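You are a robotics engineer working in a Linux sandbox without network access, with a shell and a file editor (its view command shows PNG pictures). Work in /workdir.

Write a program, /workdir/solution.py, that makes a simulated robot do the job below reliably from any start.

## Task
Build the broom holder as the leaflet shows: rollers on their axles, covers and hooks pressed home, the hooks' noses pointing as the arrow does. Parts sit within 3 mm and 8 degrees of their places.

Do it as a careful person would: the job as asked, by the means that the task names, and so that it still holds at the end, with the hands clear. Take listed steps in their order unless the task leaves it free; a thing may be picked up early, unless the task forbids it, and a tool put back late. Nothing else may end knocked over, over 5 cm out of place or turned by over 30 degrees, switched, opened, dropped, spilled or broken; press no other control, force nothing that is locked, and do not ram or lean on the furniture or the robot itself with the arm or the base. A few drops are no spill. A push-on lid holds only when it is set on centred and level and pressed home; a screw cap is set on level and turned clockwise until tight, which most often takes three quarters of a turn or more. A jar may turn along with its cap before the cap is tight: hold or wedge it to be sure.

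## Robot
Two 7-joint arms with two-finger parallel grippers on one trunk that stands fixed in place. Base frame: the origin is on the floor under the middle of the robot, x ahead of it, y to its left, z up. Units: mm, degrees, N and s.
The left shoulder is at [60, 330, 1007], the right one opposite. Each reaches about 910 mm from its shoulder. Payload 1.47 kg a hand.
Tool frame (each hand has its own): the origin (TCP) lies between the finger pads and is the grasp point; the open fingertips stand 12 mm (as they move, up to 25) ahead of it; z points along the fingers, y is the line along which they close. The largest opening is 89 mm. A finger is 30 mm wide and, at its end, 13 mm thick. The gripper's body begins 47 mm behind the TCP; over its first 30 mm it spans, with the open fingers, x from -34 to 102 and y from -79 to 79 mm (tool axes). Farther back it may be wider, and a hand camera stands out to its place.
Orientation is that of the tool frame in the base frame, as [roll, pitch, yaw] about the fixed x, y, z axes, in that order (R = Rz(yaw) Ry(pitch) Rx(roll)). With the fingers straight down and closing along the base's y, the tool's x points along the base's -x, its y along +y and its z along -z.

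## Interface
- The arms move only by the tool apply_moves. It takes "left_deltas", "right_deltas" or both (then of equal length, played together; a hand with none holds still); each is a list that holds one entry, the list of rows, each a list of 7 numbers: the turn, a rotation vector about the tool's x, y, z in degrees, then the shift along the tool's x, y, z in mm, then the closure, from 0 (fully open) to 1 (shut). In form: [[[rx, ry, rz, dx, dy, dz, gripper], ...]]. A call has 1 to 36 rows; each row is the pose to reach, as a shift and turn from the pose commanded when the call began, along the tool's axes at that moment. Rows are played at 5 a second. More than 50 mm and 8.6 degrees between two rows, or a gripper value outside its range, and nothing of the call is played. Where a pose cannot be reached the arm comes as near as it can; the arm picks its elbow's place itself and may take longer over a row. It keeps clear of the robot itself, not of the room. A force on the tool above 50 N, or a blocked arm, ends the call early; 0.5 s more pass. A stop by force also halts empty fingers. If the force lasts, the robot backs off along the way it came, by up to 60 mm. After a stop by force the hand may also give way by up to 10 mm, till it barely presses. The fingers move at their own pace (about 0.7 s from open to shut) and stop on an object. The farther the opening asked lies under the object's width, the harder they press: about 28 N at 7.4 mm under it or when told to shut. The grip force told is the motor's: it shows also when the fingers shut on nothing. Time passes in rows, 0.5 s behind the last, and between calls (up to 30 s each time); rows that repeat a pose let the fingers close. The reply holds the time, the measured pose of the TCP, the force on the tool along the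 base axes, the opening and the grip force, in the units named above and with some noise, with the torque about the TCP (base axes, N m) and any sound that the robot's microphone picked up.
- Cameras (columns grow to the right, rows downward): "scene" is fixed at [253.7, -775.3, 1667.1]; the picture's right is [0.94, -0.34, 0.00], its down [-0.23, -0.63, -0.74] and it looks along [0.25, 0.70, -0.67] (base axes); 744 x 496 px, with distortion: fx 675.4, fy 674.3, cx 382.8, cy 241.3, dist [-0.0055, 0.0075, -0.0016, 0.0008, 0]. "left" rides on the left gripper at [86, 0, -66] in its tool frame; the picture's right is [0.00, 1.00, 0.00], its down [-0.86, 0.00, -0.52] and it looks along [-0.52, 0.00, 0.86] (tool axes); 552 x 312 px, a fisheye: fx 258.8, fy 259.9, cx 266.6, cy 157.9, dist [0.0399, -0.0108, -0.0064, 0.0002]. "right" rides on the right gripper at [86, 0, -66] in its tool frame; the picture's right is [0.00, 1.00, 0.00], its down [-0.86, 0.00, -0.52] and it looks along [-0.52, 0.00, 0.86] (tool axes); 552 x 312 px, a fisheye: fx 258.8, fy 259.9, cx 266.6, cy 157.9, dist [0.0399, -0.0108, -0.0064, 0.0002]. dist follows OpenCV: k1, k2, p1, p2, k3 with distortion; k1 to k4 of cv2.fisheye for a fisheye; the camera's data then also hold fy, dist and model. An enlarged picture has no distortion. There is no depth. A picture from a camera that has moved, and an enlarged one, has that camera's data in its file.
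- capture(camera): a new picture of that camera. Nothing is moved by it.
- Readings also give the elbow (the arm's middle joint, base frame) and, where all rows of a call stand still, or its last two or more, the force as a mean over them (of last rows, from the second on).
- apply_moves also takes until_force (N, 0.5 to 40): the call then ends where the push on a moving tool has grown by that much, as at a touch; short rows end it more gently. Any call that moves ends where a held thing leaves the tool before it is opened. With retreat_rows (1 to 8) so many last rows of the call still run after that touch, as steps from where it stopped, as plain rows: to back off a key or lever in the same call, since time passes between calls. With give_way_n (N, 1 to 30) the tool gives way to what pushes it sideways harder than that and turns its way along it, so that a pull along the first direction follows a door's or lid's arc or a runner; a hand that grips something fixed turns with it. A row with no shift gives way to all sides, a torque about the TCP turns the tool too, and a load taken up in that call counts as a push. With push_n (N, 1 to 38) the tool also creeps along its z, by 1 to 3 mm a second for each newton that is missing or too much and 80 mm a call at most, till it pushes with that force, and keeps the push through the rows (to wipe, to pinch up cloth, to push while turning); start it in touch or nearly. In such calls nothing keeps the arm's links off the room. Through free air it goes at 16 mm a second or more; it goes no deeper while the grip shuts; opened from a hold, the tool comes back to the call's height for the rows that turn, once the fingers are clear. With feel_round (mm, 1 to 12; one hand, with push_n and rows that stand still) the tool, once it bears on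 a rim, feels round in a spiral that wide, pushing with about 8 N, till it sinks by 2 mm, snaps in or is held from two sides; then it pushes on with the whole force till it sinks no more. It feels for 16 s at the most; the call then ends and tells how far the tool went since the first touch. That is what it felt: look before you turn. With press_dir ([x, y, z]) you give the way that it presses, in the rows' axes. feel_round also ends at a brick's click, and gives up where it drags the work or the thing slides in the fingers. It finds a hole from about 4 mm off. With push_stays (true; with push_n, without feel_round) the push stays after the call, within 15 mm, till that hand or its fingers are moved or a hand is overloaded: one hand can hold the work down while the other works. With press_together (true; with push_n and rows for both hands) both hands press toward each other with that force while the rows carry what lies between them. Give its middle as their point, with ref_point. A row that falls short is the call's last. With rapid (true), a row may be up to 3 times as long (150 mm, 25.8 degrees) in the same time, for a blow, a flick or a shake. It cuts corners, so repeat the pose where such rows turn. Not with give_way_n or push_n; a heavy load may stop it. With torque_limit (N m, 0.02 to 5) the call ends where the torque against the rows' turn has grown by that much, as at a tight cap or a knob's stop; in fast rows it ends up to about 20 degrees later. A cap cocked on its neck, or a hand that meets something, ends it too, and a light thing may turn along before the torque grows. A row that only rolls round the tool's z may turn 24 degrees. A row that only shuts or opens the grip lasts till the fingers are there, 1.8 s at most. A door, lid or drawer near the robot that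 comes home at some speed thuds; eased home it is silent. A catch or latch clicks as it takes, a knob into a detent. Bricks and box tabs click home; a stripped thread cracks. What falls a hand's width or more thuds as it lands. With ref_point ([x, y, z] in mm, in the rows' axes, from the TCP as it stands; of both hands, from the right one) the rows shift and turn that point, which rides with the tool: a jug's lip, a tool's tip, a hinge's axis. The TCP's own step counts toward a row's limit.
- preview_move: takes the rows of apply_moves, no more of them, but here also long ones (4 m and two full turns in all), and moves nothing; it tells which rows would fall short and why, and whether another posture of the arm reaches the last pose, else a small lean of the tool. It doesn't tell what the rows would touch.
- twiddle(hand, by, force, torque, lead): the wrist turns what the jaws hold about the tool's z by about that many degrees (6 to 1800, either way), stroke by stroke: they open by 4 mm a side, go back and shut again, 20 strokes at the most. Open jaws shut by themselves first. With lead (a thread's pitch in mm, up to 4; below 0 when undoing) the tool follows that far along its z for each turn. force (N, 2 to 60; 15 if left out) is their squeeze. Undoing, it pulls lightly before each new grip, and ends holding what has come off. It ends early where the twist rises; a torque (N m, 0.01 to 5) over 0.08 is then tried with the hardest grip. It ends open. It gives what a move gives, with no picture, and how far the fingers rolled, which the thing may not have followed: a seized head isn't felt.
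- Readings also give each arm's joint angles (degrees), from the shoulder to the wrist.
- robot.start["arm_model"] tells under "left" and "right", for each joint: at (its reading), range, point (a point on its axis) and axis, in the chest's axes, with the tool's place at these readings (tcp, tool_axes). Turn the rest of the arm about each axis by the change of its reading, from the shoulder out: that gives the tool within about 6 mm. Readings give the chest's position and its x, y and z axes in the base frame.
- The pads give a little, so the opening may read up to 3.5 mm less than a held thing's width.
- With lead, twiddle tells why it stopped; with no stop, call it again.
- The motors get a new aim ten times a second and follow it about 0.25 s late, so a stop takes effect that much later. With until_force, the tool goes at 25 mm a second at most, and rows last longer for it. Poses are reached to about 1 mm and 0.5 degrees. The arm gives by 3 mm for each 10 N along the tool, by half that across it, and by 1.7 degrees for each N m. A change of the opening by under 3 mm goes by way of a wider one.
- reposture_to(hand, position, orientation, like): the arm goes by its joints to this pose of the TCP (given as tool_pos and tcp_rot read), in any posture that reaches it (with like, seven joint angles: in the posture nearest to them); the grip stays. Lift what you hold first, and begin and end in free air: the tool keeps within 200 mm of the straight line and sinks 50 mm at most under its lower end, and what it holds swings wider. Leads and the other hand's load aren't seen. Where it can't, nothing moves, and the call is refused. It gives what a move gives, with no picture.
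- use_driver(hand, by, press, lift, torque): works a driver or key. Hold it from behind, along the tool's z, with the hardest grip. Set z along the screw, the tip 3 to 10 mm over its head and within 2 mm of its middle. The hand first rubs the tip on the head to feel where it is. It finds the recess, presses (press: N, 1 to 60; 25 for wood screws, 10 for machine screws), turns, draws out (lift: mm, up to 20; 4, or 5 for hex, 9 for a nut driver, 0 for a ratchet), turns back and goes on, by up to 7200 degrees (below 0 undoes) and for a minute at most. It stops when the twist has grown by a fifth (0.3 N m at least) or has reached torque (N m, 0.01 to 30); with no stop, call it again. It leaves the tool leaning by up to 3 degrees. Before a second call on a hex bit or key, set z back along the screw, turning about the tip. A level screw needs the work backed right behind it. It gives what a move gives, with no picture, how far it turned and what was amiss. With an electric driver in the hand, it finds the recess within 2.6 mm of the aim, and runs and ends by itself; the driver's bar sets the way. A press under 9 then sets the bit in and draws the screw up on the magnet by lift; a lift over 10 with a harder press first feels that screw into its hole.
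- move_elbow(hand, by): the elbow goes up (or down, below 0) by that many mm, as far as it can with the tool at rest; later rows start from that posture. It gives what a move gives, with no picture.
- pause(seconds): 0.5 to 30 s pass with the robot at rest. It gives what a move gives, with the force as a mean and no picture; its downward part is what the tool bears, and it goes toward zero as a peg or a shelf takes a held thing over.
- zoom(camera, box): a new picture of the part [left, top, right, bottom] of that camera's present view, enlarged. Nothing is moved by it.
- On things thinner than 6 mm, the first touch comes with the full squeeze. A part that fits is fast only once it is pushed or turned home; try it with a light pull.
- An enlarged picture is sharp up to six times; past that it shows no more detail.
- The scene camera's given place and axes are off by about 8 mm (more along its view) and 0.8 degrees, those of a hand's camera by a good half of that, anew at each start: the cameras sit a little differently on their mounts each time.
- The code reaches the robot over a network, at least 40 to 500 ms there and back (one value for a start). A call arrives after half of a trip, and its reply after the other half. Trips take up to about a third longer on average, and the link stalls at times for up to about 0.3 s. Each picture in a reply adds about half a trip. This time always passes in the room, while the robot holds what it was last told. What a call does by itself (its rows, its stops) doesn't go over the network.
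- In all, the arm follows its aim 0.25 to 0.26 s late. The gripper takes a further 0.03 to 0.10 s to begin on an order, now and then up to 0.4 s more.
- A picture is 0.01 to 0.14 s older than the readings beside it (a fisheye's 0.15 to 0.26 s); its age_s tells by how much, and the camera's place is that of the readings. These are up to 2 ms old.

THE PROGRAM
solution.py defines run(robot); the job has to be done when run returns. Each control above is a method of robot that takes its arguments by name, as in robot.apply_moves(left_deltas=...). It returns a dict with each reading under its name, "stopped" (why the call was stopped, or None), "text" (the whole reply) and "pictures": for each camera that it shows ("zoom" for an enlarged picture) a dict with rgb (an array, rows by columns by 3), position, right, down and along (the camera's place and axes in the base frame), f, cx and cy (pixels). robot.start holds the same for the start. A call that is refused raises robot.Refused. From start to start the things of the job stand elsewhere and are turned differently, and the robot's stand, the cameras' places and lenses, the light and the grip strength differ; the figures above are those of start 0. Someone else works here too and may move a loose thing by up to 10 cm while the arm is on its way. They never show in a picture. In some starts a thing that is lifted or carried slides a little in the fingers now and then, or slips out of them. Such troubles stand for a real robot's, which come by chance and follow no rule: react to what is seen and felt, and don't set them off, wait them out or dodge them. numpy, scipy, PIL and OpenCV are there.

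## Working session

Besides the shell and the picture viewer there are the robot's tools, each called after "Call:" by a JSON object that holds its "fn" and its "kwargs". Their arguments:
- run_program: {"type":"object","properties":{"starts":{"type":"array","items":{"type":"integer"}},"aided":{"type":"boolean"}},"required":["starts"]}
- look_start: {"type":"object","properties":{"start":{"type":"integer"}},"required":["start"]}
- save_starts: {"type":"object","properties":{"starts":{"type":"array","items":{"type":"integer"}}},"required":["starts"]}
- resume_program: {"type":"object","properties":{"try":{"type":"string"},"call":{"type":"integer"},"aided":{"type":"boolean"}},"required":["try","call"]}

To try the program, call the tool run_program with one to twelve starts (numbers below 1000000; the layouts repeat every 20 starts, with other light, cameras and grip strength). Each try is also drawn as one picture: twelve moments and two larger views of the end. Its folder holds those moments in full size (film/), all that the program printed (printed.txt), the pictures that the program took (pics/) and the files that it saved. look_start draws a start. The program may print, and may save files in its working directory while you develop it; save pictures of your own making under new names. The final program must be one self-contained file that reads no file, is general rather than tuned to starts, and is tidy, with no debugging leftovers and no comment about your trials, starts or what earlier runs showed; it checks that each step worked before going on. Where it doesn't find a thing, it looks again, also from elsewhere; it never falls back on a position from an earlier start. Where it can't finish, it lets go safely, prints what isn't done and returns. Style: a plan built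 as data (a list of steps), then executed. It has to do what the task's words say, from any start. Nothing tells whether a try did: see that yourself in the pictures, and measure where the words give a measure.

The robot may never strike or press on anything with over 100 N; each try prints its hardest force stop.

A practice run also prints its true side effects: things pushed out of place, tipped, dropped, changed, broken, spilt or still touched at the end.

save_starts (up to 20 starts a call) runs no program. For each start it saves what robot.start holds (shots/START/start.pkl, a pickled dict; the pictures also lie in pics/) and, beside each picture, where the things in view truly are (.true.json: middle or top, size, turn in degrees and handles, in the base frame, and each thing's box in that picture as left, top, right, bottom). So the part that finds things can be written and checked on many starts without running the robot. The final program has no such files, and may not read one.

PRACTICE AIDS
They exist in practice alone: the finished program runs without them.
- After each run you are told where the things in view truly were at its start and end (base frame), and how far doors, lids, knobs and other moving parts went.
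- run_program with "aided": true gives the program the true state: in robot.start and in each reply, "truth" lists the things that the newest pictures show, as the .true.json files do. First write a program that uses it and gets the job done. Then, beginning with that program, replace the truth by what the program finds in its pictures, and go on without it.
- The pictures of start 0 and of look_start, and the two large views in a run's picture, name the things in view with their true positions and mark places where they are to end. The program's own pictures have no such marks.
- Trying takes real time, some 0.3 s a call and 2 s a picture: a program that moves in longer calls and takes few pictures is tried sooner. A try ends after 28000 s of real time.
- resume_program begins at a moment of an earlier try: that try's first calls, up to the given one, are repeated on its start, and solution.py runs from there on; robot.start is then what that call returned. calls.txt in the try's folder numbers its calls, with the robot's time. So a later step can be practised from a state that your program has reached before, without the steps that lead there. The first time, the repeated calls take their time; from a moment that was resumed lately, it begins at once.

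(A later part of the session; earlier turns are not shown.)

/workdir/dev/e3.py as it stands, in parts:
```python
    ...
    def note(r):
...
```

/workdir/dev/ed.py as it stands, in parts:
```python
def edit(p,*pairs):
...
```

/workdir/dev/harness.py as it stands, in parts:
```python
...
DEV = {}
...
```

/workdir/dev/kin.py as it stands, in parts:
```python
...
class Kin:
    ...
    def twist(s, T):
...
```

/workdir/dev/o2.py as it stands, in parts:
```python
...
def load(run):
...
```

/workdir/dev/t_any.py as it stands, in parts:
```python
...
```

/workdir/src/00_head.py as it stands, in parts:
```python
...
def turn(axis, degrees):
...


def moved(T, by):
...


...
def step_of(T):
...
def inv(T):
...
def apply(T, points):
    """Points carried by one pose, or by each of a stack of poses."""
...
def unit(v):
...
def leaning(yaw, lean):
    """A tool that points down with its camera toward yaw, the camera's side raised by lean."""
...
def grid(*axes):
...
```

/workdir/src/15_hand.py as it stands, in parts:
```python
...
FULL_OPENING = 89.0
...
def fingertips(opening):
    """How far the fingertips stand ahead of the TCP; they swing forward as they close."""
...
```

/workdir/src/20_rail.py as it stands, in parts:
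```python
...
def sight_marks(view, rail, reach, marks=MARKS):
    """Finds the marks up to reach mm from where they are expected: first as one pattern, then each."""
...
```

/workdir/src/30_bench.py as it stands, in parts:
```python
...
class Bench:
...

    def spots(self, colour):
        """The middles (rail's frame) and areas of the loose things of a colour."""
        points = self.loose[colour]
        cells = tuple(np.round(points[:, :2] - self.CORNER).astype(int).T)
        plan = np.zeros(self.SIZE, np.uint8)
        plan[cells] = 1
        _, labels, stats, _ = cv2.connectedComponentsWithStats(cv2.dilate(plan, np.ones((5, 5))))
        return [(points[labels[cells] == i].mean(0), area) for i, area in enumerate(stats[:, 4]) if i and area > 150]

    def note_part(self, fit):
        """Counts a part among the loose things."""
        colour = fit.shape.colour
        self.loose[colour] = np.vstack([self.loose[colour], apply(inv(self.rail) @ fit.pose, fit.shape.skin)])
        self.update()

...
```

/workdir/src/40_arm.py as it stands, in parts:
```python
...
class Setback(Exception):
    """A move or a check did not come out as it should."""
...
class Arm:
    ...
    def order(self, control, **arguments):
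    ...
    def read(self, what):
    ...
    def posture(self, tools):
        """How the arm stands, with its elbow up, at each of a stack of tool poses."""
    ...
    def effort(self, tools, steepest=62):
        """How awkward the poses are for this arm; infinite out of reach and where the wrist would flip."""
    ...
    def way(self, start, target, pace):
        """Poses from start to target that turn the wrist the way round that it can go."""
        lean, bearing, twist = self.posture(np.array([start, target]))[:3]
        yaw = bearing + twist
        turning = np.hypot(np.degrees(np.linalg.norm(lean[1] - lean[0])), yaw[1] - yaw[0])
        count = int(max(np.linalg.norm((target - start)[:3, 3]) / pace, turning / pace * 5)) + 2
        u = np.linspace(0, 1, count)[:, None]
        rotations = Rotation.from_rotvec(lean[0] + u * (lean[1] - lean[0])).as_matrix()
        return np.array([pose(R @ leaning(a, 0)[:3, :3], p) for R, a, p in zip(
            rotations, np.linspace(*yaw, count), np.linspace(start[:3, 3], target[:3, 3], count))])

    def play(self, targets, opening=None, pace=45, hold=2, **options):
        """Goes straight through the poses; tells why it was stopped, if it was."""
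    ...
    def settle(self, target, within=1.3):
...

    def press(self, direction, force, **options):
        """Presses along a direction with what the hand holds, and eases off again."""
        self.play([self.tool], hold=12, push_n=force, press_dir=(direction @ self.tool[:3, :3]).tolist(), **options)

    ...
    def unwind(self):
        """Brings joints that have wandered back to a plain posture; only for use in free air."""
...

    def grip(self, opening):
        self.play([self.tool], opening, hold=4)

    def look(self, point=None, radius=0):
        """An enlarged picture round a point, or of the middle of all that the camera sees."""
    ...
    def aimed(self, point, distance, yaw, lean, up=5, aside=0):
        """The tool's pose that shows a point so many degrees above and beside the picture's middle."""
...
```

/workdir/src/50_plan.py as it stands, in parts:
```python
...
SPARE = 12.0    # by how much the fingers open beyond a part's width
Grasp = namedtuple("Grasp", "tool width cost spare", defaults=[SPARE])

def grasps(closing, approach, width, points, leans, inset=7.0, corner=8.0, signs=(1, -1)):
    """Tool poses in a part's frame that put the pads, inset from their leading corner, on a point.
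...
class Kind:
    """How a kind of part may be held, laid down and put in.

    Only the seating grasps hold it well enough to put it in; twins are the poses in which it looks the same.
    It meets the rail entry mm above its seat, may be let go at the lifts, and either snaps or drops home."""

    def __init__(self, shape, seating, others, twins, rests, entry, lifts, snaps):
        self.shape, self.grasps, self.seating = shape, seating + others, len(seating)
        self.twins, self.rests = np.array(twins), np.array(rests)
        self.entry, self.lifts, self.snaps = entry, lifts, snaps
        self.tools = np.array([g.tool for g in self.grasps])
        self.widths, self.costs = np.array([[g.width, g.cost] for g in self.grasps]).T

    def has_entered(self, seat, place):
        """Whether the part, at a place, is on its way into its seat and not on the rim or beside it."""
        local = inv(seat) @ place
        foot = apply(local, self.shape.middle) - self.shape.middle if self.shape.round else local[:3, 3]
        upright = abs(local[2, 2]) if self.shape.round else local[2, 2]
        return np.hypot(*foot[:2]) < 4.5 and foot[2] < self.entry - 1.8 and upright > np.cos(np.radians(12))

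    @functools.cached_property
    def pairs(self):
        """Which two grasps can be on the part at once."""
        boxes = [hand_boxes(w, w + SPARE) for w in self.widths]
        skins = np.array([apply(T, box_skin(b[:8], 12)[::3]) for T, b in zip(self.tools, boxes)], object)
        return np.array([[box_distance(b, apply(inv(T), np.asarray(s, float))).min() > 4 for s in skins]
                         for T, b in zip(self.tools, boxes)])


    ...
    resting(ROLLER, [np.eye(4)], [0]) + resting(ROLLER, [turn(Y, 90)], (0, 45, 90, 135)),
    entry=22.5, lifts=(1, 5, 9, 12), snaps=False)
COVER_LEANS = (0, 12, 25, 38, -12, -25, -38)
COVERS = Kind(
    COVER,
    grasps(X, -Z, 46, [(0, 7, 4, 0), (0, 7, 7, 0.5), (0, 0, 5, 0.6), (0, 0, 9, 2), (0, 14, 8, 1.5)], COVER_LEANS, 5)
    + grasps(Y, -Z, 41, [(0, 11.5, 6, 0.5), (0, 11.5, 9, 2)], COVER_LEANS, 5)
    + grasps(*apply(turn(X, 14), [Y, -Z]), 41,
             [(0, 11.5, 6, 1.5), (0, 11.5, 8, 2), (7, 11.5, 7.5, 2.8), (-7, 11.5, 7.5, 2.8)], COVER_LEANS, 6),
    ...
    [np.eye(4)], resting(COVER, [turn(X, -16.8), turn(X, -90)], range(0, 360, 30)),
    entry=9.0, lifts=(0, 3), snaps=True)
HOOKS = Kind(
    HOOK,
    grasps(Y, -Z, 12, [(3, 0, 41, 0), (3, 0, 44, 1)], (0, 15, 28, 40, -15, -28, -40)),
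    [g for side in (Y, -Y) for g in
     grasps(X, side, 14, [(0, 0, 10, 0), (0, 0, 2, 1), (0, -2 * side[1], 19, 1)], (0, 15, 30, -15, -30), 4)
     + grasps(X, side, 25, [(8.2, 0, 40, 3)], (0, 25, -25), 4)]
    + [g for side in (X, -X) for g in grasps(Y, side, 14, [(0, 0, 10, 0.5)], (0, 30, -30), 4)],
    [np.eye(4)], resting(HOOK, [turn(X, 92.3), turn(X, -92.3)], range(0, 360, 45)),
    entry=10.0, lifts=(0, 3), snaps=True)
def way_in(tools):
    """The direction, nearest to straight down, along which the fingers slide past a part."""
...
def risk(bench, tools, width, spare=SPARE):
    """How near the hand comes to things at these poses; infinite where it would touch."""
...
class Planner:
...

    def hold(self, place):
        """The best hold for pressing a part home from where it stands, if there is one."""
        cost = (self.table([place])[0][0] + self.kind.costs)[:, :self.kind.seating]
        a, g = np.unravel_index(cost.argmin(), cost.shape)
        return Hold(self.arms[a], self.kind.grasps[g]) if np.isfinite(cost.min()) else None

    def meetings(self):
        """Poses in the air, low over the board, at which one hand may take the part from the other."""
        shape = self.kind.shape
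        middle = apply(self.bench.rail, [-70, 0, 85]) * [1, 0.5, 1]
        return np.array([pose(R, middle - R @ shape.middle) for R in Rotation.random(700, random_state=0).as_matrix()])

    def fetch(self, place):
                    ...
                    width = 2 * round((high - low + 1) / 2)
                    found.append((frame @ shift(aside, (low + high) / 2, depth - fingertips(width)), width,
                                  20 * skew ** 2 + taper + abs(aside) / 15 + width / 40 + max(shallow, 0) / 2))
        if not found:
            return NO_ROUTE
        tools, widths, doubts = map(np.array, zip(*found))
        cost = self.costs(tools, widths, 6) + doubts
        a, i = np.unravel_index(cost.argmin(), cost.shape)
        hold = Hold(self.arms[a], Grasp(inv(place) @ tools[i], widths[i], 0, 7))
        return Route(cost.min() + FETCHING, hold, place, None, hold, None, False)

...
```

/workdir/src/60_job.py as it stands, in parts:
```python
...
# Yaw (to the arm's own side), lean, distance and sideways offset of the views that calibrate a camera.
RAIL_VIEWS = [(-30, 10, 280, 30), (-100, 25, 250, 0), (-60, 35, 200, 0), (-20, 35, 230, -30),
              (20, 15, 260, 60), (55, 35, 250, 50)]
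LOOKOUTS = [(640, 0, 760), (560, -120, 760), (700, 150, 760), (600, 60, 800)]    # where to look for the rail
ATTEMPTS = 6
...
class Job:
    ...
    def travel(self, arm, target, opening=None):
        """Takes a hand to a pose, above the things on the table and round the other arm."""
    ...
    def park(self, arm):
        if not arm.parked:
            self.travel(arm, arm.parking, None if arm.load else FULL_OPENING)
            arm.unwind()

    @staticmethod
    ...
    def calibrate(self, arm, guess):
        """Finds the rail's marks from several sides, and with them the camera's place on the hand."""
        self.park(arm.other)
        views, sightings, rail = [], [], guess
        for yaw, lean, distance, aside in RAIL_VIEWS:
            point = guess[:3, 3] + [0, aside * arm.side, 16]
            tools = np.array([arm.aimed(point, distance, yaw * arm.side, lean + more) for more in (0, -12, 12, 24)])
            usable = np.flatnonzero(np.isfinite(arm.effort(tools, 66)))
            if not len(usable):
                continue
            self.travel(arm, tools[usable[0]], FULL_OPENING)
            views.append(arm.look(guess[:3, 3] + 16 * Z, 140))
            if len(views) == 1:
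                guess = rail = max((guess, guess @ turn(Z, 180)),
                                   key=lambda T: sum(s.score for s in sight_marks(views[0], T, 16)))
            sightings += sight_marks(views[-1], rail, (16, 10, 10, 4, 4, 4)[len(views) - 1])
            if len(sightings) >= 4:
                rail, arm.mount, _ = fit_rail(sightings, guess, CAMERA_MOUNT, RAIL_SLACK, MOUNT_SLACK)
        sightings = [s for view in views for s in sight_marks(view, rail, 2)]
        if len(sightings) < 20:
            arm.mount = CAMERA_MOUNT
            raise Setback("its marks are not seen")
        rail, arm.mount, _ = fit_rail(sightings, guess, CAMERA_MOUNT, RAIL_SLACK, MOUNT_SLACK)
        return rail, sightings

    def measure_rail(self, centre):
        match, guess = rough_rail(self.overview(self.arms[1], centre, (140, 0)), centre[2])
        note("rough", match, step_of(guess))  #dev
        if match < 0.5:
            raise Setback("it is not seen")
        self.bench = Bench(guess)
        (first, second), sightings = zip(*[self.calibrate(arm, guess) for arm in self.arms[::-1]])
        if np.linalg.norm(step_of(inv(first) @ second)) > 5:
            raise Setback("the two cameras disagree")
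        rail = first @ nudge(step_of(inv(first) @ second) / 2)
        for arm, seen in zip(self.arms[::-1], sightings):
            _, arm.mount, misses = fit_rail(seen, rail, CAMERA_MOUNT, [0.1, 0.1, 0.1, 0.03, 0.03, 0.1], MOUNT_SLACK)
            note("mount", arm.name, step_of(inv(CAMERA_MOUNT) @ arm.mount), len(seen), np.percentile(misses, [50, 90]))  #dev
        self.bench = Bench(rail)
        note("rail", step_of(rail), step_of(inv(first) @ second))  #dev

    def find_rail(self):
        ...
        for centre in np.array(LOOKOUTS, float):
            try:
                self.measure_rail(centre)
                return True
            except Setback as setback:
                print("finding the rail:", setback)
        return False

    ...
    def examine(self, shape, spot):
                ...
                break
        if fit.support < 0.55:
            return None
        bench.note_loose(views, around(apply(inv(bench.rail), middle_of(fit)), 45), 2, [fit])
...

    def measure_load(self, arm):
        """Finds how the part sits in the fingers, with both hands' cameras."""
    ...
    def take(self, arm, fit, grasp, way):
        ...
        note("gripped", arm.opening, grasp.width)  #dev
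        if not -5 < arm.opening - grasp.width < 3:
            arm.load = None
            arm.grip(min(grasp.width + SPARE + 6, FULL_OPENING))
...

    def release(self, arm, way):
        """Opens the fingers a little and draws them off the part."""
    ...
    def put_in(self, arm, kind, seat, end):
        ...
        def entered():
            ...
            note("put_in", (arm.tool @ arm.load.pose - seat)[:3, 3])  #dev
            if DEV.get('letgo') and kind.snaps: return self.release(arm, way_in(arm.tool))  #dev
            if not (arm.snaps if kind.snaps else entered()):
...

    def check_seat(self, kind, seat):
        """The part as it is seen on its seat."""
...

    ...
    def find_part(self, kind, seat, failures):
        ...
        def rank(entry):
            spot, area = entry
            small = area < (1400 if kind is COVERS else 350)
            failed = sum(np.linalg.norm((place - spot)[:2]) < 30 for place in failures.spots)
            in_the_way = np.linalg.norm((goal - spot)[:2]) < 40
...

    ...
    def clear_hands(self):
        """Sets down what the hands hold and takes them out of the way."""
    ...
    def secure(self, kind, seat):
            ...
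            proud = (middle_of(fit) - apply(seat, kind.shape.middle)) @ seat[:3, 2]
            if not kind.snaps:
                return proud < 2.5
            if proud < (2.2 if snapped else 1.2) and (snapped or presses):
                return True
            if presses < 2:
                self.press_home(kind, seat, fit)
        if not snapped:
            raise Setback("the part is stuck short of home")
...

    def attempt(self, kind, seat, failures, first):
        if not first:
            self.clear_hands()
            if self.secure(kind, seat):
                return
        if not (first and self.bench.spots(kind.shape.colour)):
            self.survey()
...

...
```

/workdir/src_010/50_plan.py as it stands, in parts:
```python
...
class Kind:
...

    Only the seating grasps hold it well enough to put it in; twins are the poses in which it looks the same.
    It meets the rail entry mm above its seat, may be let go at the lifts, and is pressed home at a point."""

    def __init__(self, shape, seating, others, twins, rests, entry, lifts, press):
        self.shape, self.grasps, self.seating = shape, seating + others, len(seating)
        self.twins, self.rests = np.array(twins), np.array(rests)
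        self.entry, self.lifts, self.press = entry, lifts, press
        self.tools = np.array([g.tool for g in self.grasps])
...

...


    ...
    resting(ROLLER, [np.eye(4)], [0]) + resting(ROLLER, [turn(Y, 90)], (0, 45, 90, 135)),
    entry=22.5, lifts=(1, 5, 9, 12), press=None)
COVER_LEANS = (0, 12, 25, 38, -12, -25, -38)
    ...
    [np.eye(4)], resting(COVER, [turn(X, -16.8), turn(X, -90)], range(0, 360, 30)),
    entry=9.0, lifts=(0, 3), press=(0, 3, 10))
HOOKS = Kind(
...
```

```bash
cd /workdir && python - <<'EOF'
exec(open('/workdir/dev/ed.py').read())
edit('30_bench.py',
(("    def spots(self","    def note_part"),'''    def spots(self, colour):
        """The middles (rail's frame) of the loose things of a colour, and how broad they are."""
        points = self.loose[colour]
        cells = tuple(np.round(points[:, :2] - self.CORNER).astype(int).T)
        plan = np.zeros(self.SIZE, np.uint8)
        plan[cells] = 1
        plan = cv2.dilate(plan, np.ones((5, 5)))
        _, labels, stats, _ = cv2.connectedComponentsWithStats(plan)
        breadth = 2 * cv2.distanceTransform(plan, cv2.DIST_L2, 5)[cells]
        return [(points[labels[cells] == i].mean(0), breadth[labels[cells] == i].max())
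                for i, area in enumerate(stats[:, 4]) if i and area > 150]

'''))
edit('40_arm.py',
('''        yaw = bearing + twist
''','''        twist[0] += 360 * np.round((self.read("joint angles")[6] - twist[0]) / 360)
        yaw = bearing + twist
'''),
(("    def press(self","    def grip(self"),'''    def feel_in(self, direction, force):
        """Feels for a hole with what the hand holds, pushes it in and eases off."""
        self.play([self.tool], feel_round=4, push_n=force, press_dir=(direction @ self.tool[:3, :3]).tolist())

    def raise_elbow(self):
        if np.linalg.norm(self.posture(self.tool[None]).elbow - self.read("elbow")) > 100:
            with contextlib.suppress(Setback):
                self.order("move_elbow", hand=self.name, by=200)

    def reposture(self, target):
        """Goes to a pose by the joints, into a plain posture; only for use in free air."""
        self.order("reposture_to", hand=self.name, position=target[:3, 3].tolist(), like=[0, -30, 0, 140, 0, 55, 0],
                   orientation=Rotation.from_matrix(target[:3, :3]).as_euler("xyz", degrees=True).tolist())

'''))
edit('50_plan.py',
("    + [g for side in (X, -X) for g in grasps(Y, side, 14, [(0, 0, 10, 0.5)], (0, 30, -30), 4)],\n",
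 "    + grasps(Y, X, 14, [(0, 0, 10, 0.5), (0, 0, 5, 1)], (0, 15, 30, 45, -15, -30), 4)\n    + grasps(Y, -X, 14, [(0, 0, 10, 0.5)], (0, 30, -30), 4),\n"),
("[turn(X, 92.3), turn(X, -92.3)]","[turn(X, 92.3), turn(X, -92.3), turn(Y, 68)]"),
(("    def hold(self, place):","    def meetings(self)"),""),
('''and either snaps or drops home."""''','''and is pressed home at a point."""'''),
("entry, lifts, snaps):","entry, lifts, press):"),
("self.entry, self.lifts, self.snaps = entry, lifts, snaps","self.entry, self.lifts, self.press = entry, lifts, press"),
("snaps=False)","press=None)"),("entry=9.0, lifts=(0, 3), snaps=True)","entry=9.0, lifts=(0, 3), press=(0, 3, 10))"),("snaps=True)","press=(1, 0, 46.5))"))
edit('60_job.py',
(("RAIL_VIEWS = ","LOOKOUTS"),'''RAIL_VIEWS = [(-30, 10, 280, 30), (-90, 25, 240, 0), (-20, 35, 220, -30), (20, 15, 260, 60),
              (30, 55, 240, 30), (105, -22, 240, 50), (-90, 55, 230, 0), (-140, -22, 240, -20)]
'''),
('''        if not arm.parked:
            self.travel(arm, arm.parking, None if arm.load else FULL_OPENING)
            arm.unwind()
''','''        """Takes a hand to its side of the robot, and unwinds joints that have wandered."""
        if arm.parked:
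            return
        try:
            self.travel(arm, arm.parking, None if arm.load else FULL_OPENING)
        except Setback:
            arm.play([moved(arm.tool, Z * max((arm.parking - arm.tool)[2, 3], 0))])
            if (arm.parking - arm.tool)[2, 3] > 40:
                raise
            arm.reposture(arm.parking)
        if np.abs(arm.read("joint angles"))[[0, 2, 4]].max() > 75:
            with contextlib.suppress(Setback):
                arm.reposture(arm.parking)
'''),
(("            tools = np.array([arm.aimed(point, distance, yaw * arm.side","            views.append(arm.look(guess"),'''            changes = grid((0, -20, 20), (0, -10, 10, 22))
            tools = np.array([arm.aimed(point, distance, (yaw + a) * arm.side, lean + b) for a, b in changes])
            cost = arm.effort(tools, 66) + np.linalg.norm(changes * [1, 2], axis=1) / 15
            if not np.isfinite(cost.min()):
                continue
            self.travel(arm, tools[cost.argmin()], FULL_OPENING)
'''),
("(16, 10, 10, 4, 4, 4)[len(views) - 1]","18 if len(views) == 1 else 10 if len(views) < 4 else 6"),
("sight_marks(views[0], T, 16)","sight_marks(views[0], T, 18)"),
("step_of(inv(first) @ second)) > 5:","step_of(inv(first) @ second)) > 8:"),
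('''            try:
                self.measure_rail(centre)
''','''            try:
                self.clear_hands()
                self.measure_rail(centre)
'''),
("        if not -5 < arm.opening - grasp.width < 3:\n","        if arm.opening < 4 or not -2 - grasp.leeway < arm.opening - grasp.width < grasp.leeway:\n"),
(("            if DEV.get('letgo')","    def check_seat("),'''            if DEV.get('letgo') and kind.press: return self.release(arm, way_in(arm.tool))  #dev
            if not (arm.snaps if kind.press else entered()):
                arm.feel_in(-up, 22 if kind.press else 10)
                note("felt", arm.snaps, (arm.tool @ arm.load.pose - seat)[:3, 3])  #dev
                if not arm.snaps:
                    self.measure_load(arm)
            if entered():
                return self.release(arm, way_in(arm.tool))
            arm.play([moved(arm.tool, 15 * up)], pace=5)
        raise Setback("the part does not go in")

    def press_home(self, kind, place, force):
        """Presses on the part with a corner of the shut fingers."""
        point = apply(place, kind.press)
        tools = np.array([moved(T, point - apply(T, [-13.5, 0, fingertips(0)])) for T in
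                          [leaning(yaw, lean) for yaw in range(-90, 91, 30) for lean in (12, 25, 38)]])
        if kind is HOOKS:
            tools = tools[tools[:, :3, 0] @ place[:3, 0] > 0.7]
        cost = np.array([arm.effort(tools) + arm.parked for arm in self.arms])
        a, i = np.unravel_index((cost + risk(self.bench, tools, 0, 0)).argmin(), cost.shape)
        arm, tool = self.arms[a], tools[i]
        self.park(arm.other)
        self.travel(arm, moved(tool, 25 * Z), 0)
        arm.settle(moved(tool, 8 * Z))
        arm.play([moved(tool, -6 * Z)], pace=2, until_force=3)
        inward = unit((arm.shoulder - point) * [1, 1, 0])    # the arm gives outward under a load
        arm.play([moved(arm.tool, 14 * inward - 32 * Z)], pace=1.5, until_force=force)
        note("pressed", arm.snaps, (arm.tool - tool)[:3, 3], arm.read("force"))  #dev
        arm.play([moved(arm.tool, 30 * Z)], pace=8)

'''),
('''            if not kind.snaps:
                return proud < 2.5
            if proud < (2.2 if snapped else 1.2) and (snapped or presses):
                return True
            if presses < 2:
                self.press_home(kind, seat, fit)
''','''            if proud < 3.2 and (snapped or not kind.press or (presses == 2 and proud < 2)):
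                return True
            if not kind.press:
                return False
            if presses < 2:
                self.press_home(kind, fit.pose, 28 + 8 * presses)
'''),
('''            spot, area = entry
            small = area < (1400 if kind is COVERS else 350)
''','''            spot, breadth = entry
            small = breadth < (38 if kind is COVERS else 12)
'''),
("        if fit.support < 0.55:\n","        if fit.support < 0.58:\n"))
edit('50_plan.py',
('''Grasp = namedtuple("Grasp", "tool width cost spare", defaults=[SPARE])''','''# A grasp's leeway is by how much the fingers may miss its width when they have closed.
Grasp = namedtuple("Grasp", "tool width cost spare leeway", defaults=[SPARE, 3])'''),
("widths[i], 0, 7))","widths[i], 0, 7, 8))"))
EOF
grep -n "kind.snaps\|unwind" src/*.py; sed -i "s/'hb':/'hn':(HOOKS,turn(Y,68),range(0,360,45),5),'hb':/" dev/t_any.py; (python dev/t_any.py "[(590,0),(640,70)]" hn > /tmp/a.txt &  python dev/t_any.py "[(740,-30),(690,120)]" hn > /tmp/b.txt; wait); cat /tmp/a.txt /tmp/b.txt
```

```text
src/60_job.py:66:        """Takes a hand to its side of the robot, and unwinds joints that have wandered."""
hn 590 0 None 0.0
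hn 590 0 None 0.0
hn 590 0 None 0.0
hn 590 0 None 0.0
hn 590 0 None 0.0
hn 590 0 None 0.0
hn 590 0 None 0.0
hn 590 0 None 0.0
hn 640 70 None 0.0
hn 640 70 None 0.0
hn 640 70 None 0.0
hn 640 70 None 0.0
hn 640 70 None 0.0
hn 640 70 None 0.0
hn 640 70 None 0.0
hn 640 70 None 0.0
['VmHWM:\t  207784 kB\n']
hn 740 -30 None 0.0
hn 740 -30 None 0.0
hn 740 -30 None 0.0
hn 740 -30 None 0.0
hn 740 -30 None 0.0
hn 740 -30 None 0.0
hn 740 -30 None 0.0
hn 740 -30 None 0.0
hn 690 120 None 0.0
hn 690 120 None 0.0
hn 690 120 None 0.0
hn 690 120 None 0.0
hn 690 120 None 0.0
hn 690 120 None 0.0
hn 690 120 None 0.0
hn 690 120 None 0.0
['VmHWM:\t  207940 kB\n']
```

```bash
cd /workdir; ls; wc -l src/*; cat build.sh; cat src/00_head.py src/10_shapes.py
```

```text
__pycache__
build.sh
dev
mont.py
pics
runs
shots
solution.py
src
src_010
start0
  100 src/00_head.py
  103 src/10_shapes.py
   46 src/15_hand.py
  203 src/20_rail.py
  121 src/25_parts.py
  131 src/30_bench.py
  177 src/40_arm.py
  233 src/50_plan.py
  478 src/60_job.py
 1592 total
#!/bin/bash
# build.sh dev | final
cd /workdir
if [ "$1" = final ]; then cat src/*.py | grep -v '#dev$' > solution.py; else cat src/*.py dev/harness.py $2 > solution.py; fi
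python -m py_compile solution.py && wc -l solution.py
"""Builds the broom holder: two rollers, two covers and three hooks on the rail.

The hand cameras find the rail and calibrate themselves on it. Each part is then
located by fitting its outline, picked with a grasp that also suits its seat (set
down and taken anew where no such grasp exists), measured in the fingers, put in,
pressed home and checked. Lengths are in mm, poses are 4 x 4 matrices.
"""
import contextlib
import functools
import itertools
import re
from collections import namedtuple

import cv2
import numpy as np
from scipy.ndimage import maximum_filter1d
from scipy.optimize import least_squares
from scipy.spatial import ConvexHull
from scipy.spatial.transform import Rotation

cv2.setNumThreads(1)


# ---------------------------------------------------------------- geometry

X, Y, Z = np.eye(3)


def pose(rotation=np.eye(3), place=(0, 0, 0)):
    T = np.eye(4)
    T[:3, :3], T[:3, 3] = rotation, place
    return T


def shift(x=0.0, y=0.0, z=0.0):
    return pose(place=(x, y, z))


def turn(axis, degrees):
    return pose(Rotation.from_rotvec(np.radians(degrees) * np.asarray(axis)).as_matrix())


def moved(T, by):
    return pose(T[:3, :3], T[:3, 3] + by)


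def nudge(step):
    """The pose of a small step: three shifts, then a rotation vector in degrees."""
    return pose(Rotation.from_rotvec(step[3:6], degrees=True).as_matrix(), step[:3])


def step_of(T):
    return np.r_[T[:3, 3], Rotation.from_matrix(T[:3, :3]).as_rotvec(degrees=True)]


def inv(T):
    return np.linalg.inv(T)


def apply(T, points):
    """Points carried by one pose, or by each of a stack of poses."""
    points = np.asarray(points, float)
    if T.ndim == 2:
        return points @ T[:3, :3].T + T[:3, 3]
    return points @ T[:, :3, :3].transpose(0, 2, 1) + T[:, None, :3, 3]


def unit(v):
    return v / (np.linalg.norm(v, axis=-1, keepdims=True) + 1e-12)


def dot(a, b):
    return np.sum(a * b, -1)


def angle(a, b):
    return np.degrees(np.arccos(np.clip(dot(unit(a), unit(b)), -1, 1)))


def swing(a, b):
    """The rotation vectors of the shortest turns that take directions a to b."""
    return unit(np.cross(a, b)) * np.radians(angle(a, b))[..., None]


def leaning(yaw, lean):
    """A tool that points down with its camera toward yaw, the camera's side raised by lean."""
    return turn(Z, yaw) @ turn(X, 180) @ turn(Y, lean)


def grid(*axes):
    return np.stack(np.meshgrid(*axes, indexing="ij"), -1).reshape(-1, len(axes))


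def sample(image, pixels):
    """Image values at pixel positions of any shape; 0 outside the image."""
    flat = np.asarray(pixels, np.float32).reshape(-1, 2)
    padded = np.zeros((-(-max(len(flat), 1) // 1024) * 1024, 2), np.float32)
    padded[:len(flat)] = flat
    values = cv2.remap(image, padded.reshape(-1, 1024, 2), None, cv2.INTER_LINEAR)
    return values.reshape(len(padded), -1)[:len(flat)].reshape(pixels.shape[:-1] + image.shape[2:])


# ---------------------------------------------------------------- the parts

def prism(corners, low, high, bevel):
    """Vertices of a convex polygon drawn out along z, with bevelled ends."""
    corners = np.asarray(corners, float)
    before = unit(corners - np.roll(corners, 1, 0))
    after = np.roll(before, -1, 0)
    inward = (before + after)[:, ::-1] * [-1, 1] / (1 + np.sum(before * after, 1, keepdims=True))
    return np.vstack([np.c_[corners + inset * inward, np.full(len(corners), z)] for inset, z in
                      ((bevel, low), (0, low + bevel), (0, high - bevel), (bevel, high))])


def arc(x, y, radius, first, last, count):
    a = np.radians(np.linspace(first, last, count))
    return np.c_[x + radius * np.cos(a), y + radius * np.sin(a)]


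def disc(x, y, radius, count=16):
    return arc(x, y, radius, 0, 360 - 360 / count, count)


def oblong(x, y, bevel):
    a, b = x - bevel, y - bevel
    return [(x, b), (a, y), (-a, y), (-x, b), (-x, -b), (-a, -y), (a, -y), (x, -b)]


def sphere_directions(count):
    z, a = 1 - (2 * np.arange(count) + 1) / count, np.arange(count) * np.pi * (3 - 5 ** 0.5)
    return np.c_[np.sqrt(1 - z * z) * np.cos(a), np.sqrt(1 - z * z) * np.sin(a), z]


def outline(pieces, project, spacing):
    """Points of the part on its outline in a picture, and the outward normals there."""
    rings = []
    for piece in pieces:
        pixels = project(piece)
        order = cv2.convexHull(pixels.astype(np.float32), returnPoints=False)[:, 0]
        sides = np.roll(pixels[order], -1, 0) - pixels[order]
        rings.append((piece[order], pixels[order], sides, unit(sides[:, ::-1] * [1, -1])))
    points, normals = [], []
    for ring in rings:
        corners, pixels, sides, outward = ring
        lengths = np.linalg.norm(sides, axis=1) + 1e-9
        ends = np.cumsum(lengths)
        at = np.arange(spacing / 2, ends[-1], spacing)
        i = np.searchsorted(ends, at)
        u = (1 - (ends[i] - at) / lengths[i])[:, None]
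        beside = pixels[i] + u * sides[i] + 0.3 * spacing * outward[i]
        free = np.ones(len(i), bool)
        for other in rings:
            if other is not ring:
                free &= (beside @ other[3].T - np.sum(other[1] * other[3], 1)).max(1) > 0
        points.append((corners[i] + u * (np.roll(corners, -1, 0)[i] - corners[i]))[free])
        normals.append(outward[i][free])
    return np.vstack(points), np.vstack(normals)


class Shape:
    """A part as convex pieces, in the frame that it has on the rail."""
    DIRECTIONS = sphere_directions(400)

    def __init__(self, name, colour, pieces, round_=False):
        self.name, self.colour, self.pieces, self.round = name, colour, pieces, round_
        self.vertices = np.vstack(pieces)
        self.middle = (self.vertices.min(0) + self.vertices.max(0)) / 2
        self.size = np.linalg.norm(self.vertices - self.middle, axis=1).max()
        self.faces = [ConvexHull(piece).equations for piece in pieces]
        low, high = self.vertices.min(0), self.vertices.max(0)
        cells = grid(*[np.linspace(a + 0.1, b - 0.1, int((b - a) / 1.2)) for a, b in zip(low, high)])
        depth = self.distance(cells)
        self.skin = cells[(depth < 0) & (depth > -1.3)]
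        rings = [self.ring(d) for d in self.DIRECTIONS]
        self.rings, self.ring_normals = np.array([r[0] for r in rings]), np.array([r[1] for r in rings])
        self.ring_lengths = np.array([r[2] for r in rings])
        axes = Rotation.from_rotvec(swing(Z, sphere_directions(120)))
        spins = [0] if round_ else np.arange(0, 360, 20)
        self.attitudes = np.vstack([(axes * Rotation.from_euler("z", s, True)).as_matrix() for s in spins])

    def distance(self, points):
        """Roughly how far outside the part the points lie (below 0 inside)."""
        return np.min([(points @ f[:, :3].T + f[:, 3]).max(-1) for f in self.faces], axis=0)

    def ring(self, direction, count=40):
        """The outline as seen from afar along a direction."""
        axes = Rotation.from_rotvec(swing(Z, direction)).as_matrix()[:, :2]
        points, normals = outline(self.pieces, lambda p: p @ axes, 1.0)
        pick = np.linspace(0, len(points) - 1, count).astype(int)
        return points[pick], normals[pick] @ axes.T, len(points)


ROLLER = Shape("roller", "orange", [prism(disc(0, 0, 13.45, 32), 0, 21.9, 0.8)], round_=True)
COVER = Shape("cover", "green", [
    prism(np.vstack([arc(11.2, 20.2, 11.8, 0, 90, 7), arc(-11.2, 20.2, 11.8, 90, 180, 7),               # plate
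                     arc(-19, -5, 4, 180, 270, 4), arc(19, -5, 4, 270, 360, 4)]), 0, 10.1, 1.3),
    *[prism(disc(x, 0, 3, 10), -9, 1, 0.9) for x in (-14, 14)]])                                        # pegs
HOOK = Shape("hook", "green", [
    prism(oblong(3.9, 3.9, 0.5), 0, 12.1, 1.2),                                                         # peg
    prism(oblong(6.9, 6.9, 0.5), 10.1, 13.8, 0.5),                                                      # collar
    prism(oblong(4.3, 5.8, 0.5), 12.8, 44.2, 0.3),                                                      # stem
    apply(turn(X, 90), prism([(-4.3, 37.1), (4.3, 37.1), (20.8, 44.3), (20.8, 48.6), (0, 46.3),         # nose
                              (-4.3, 44.2)], -6, 6, 0.5))])
```

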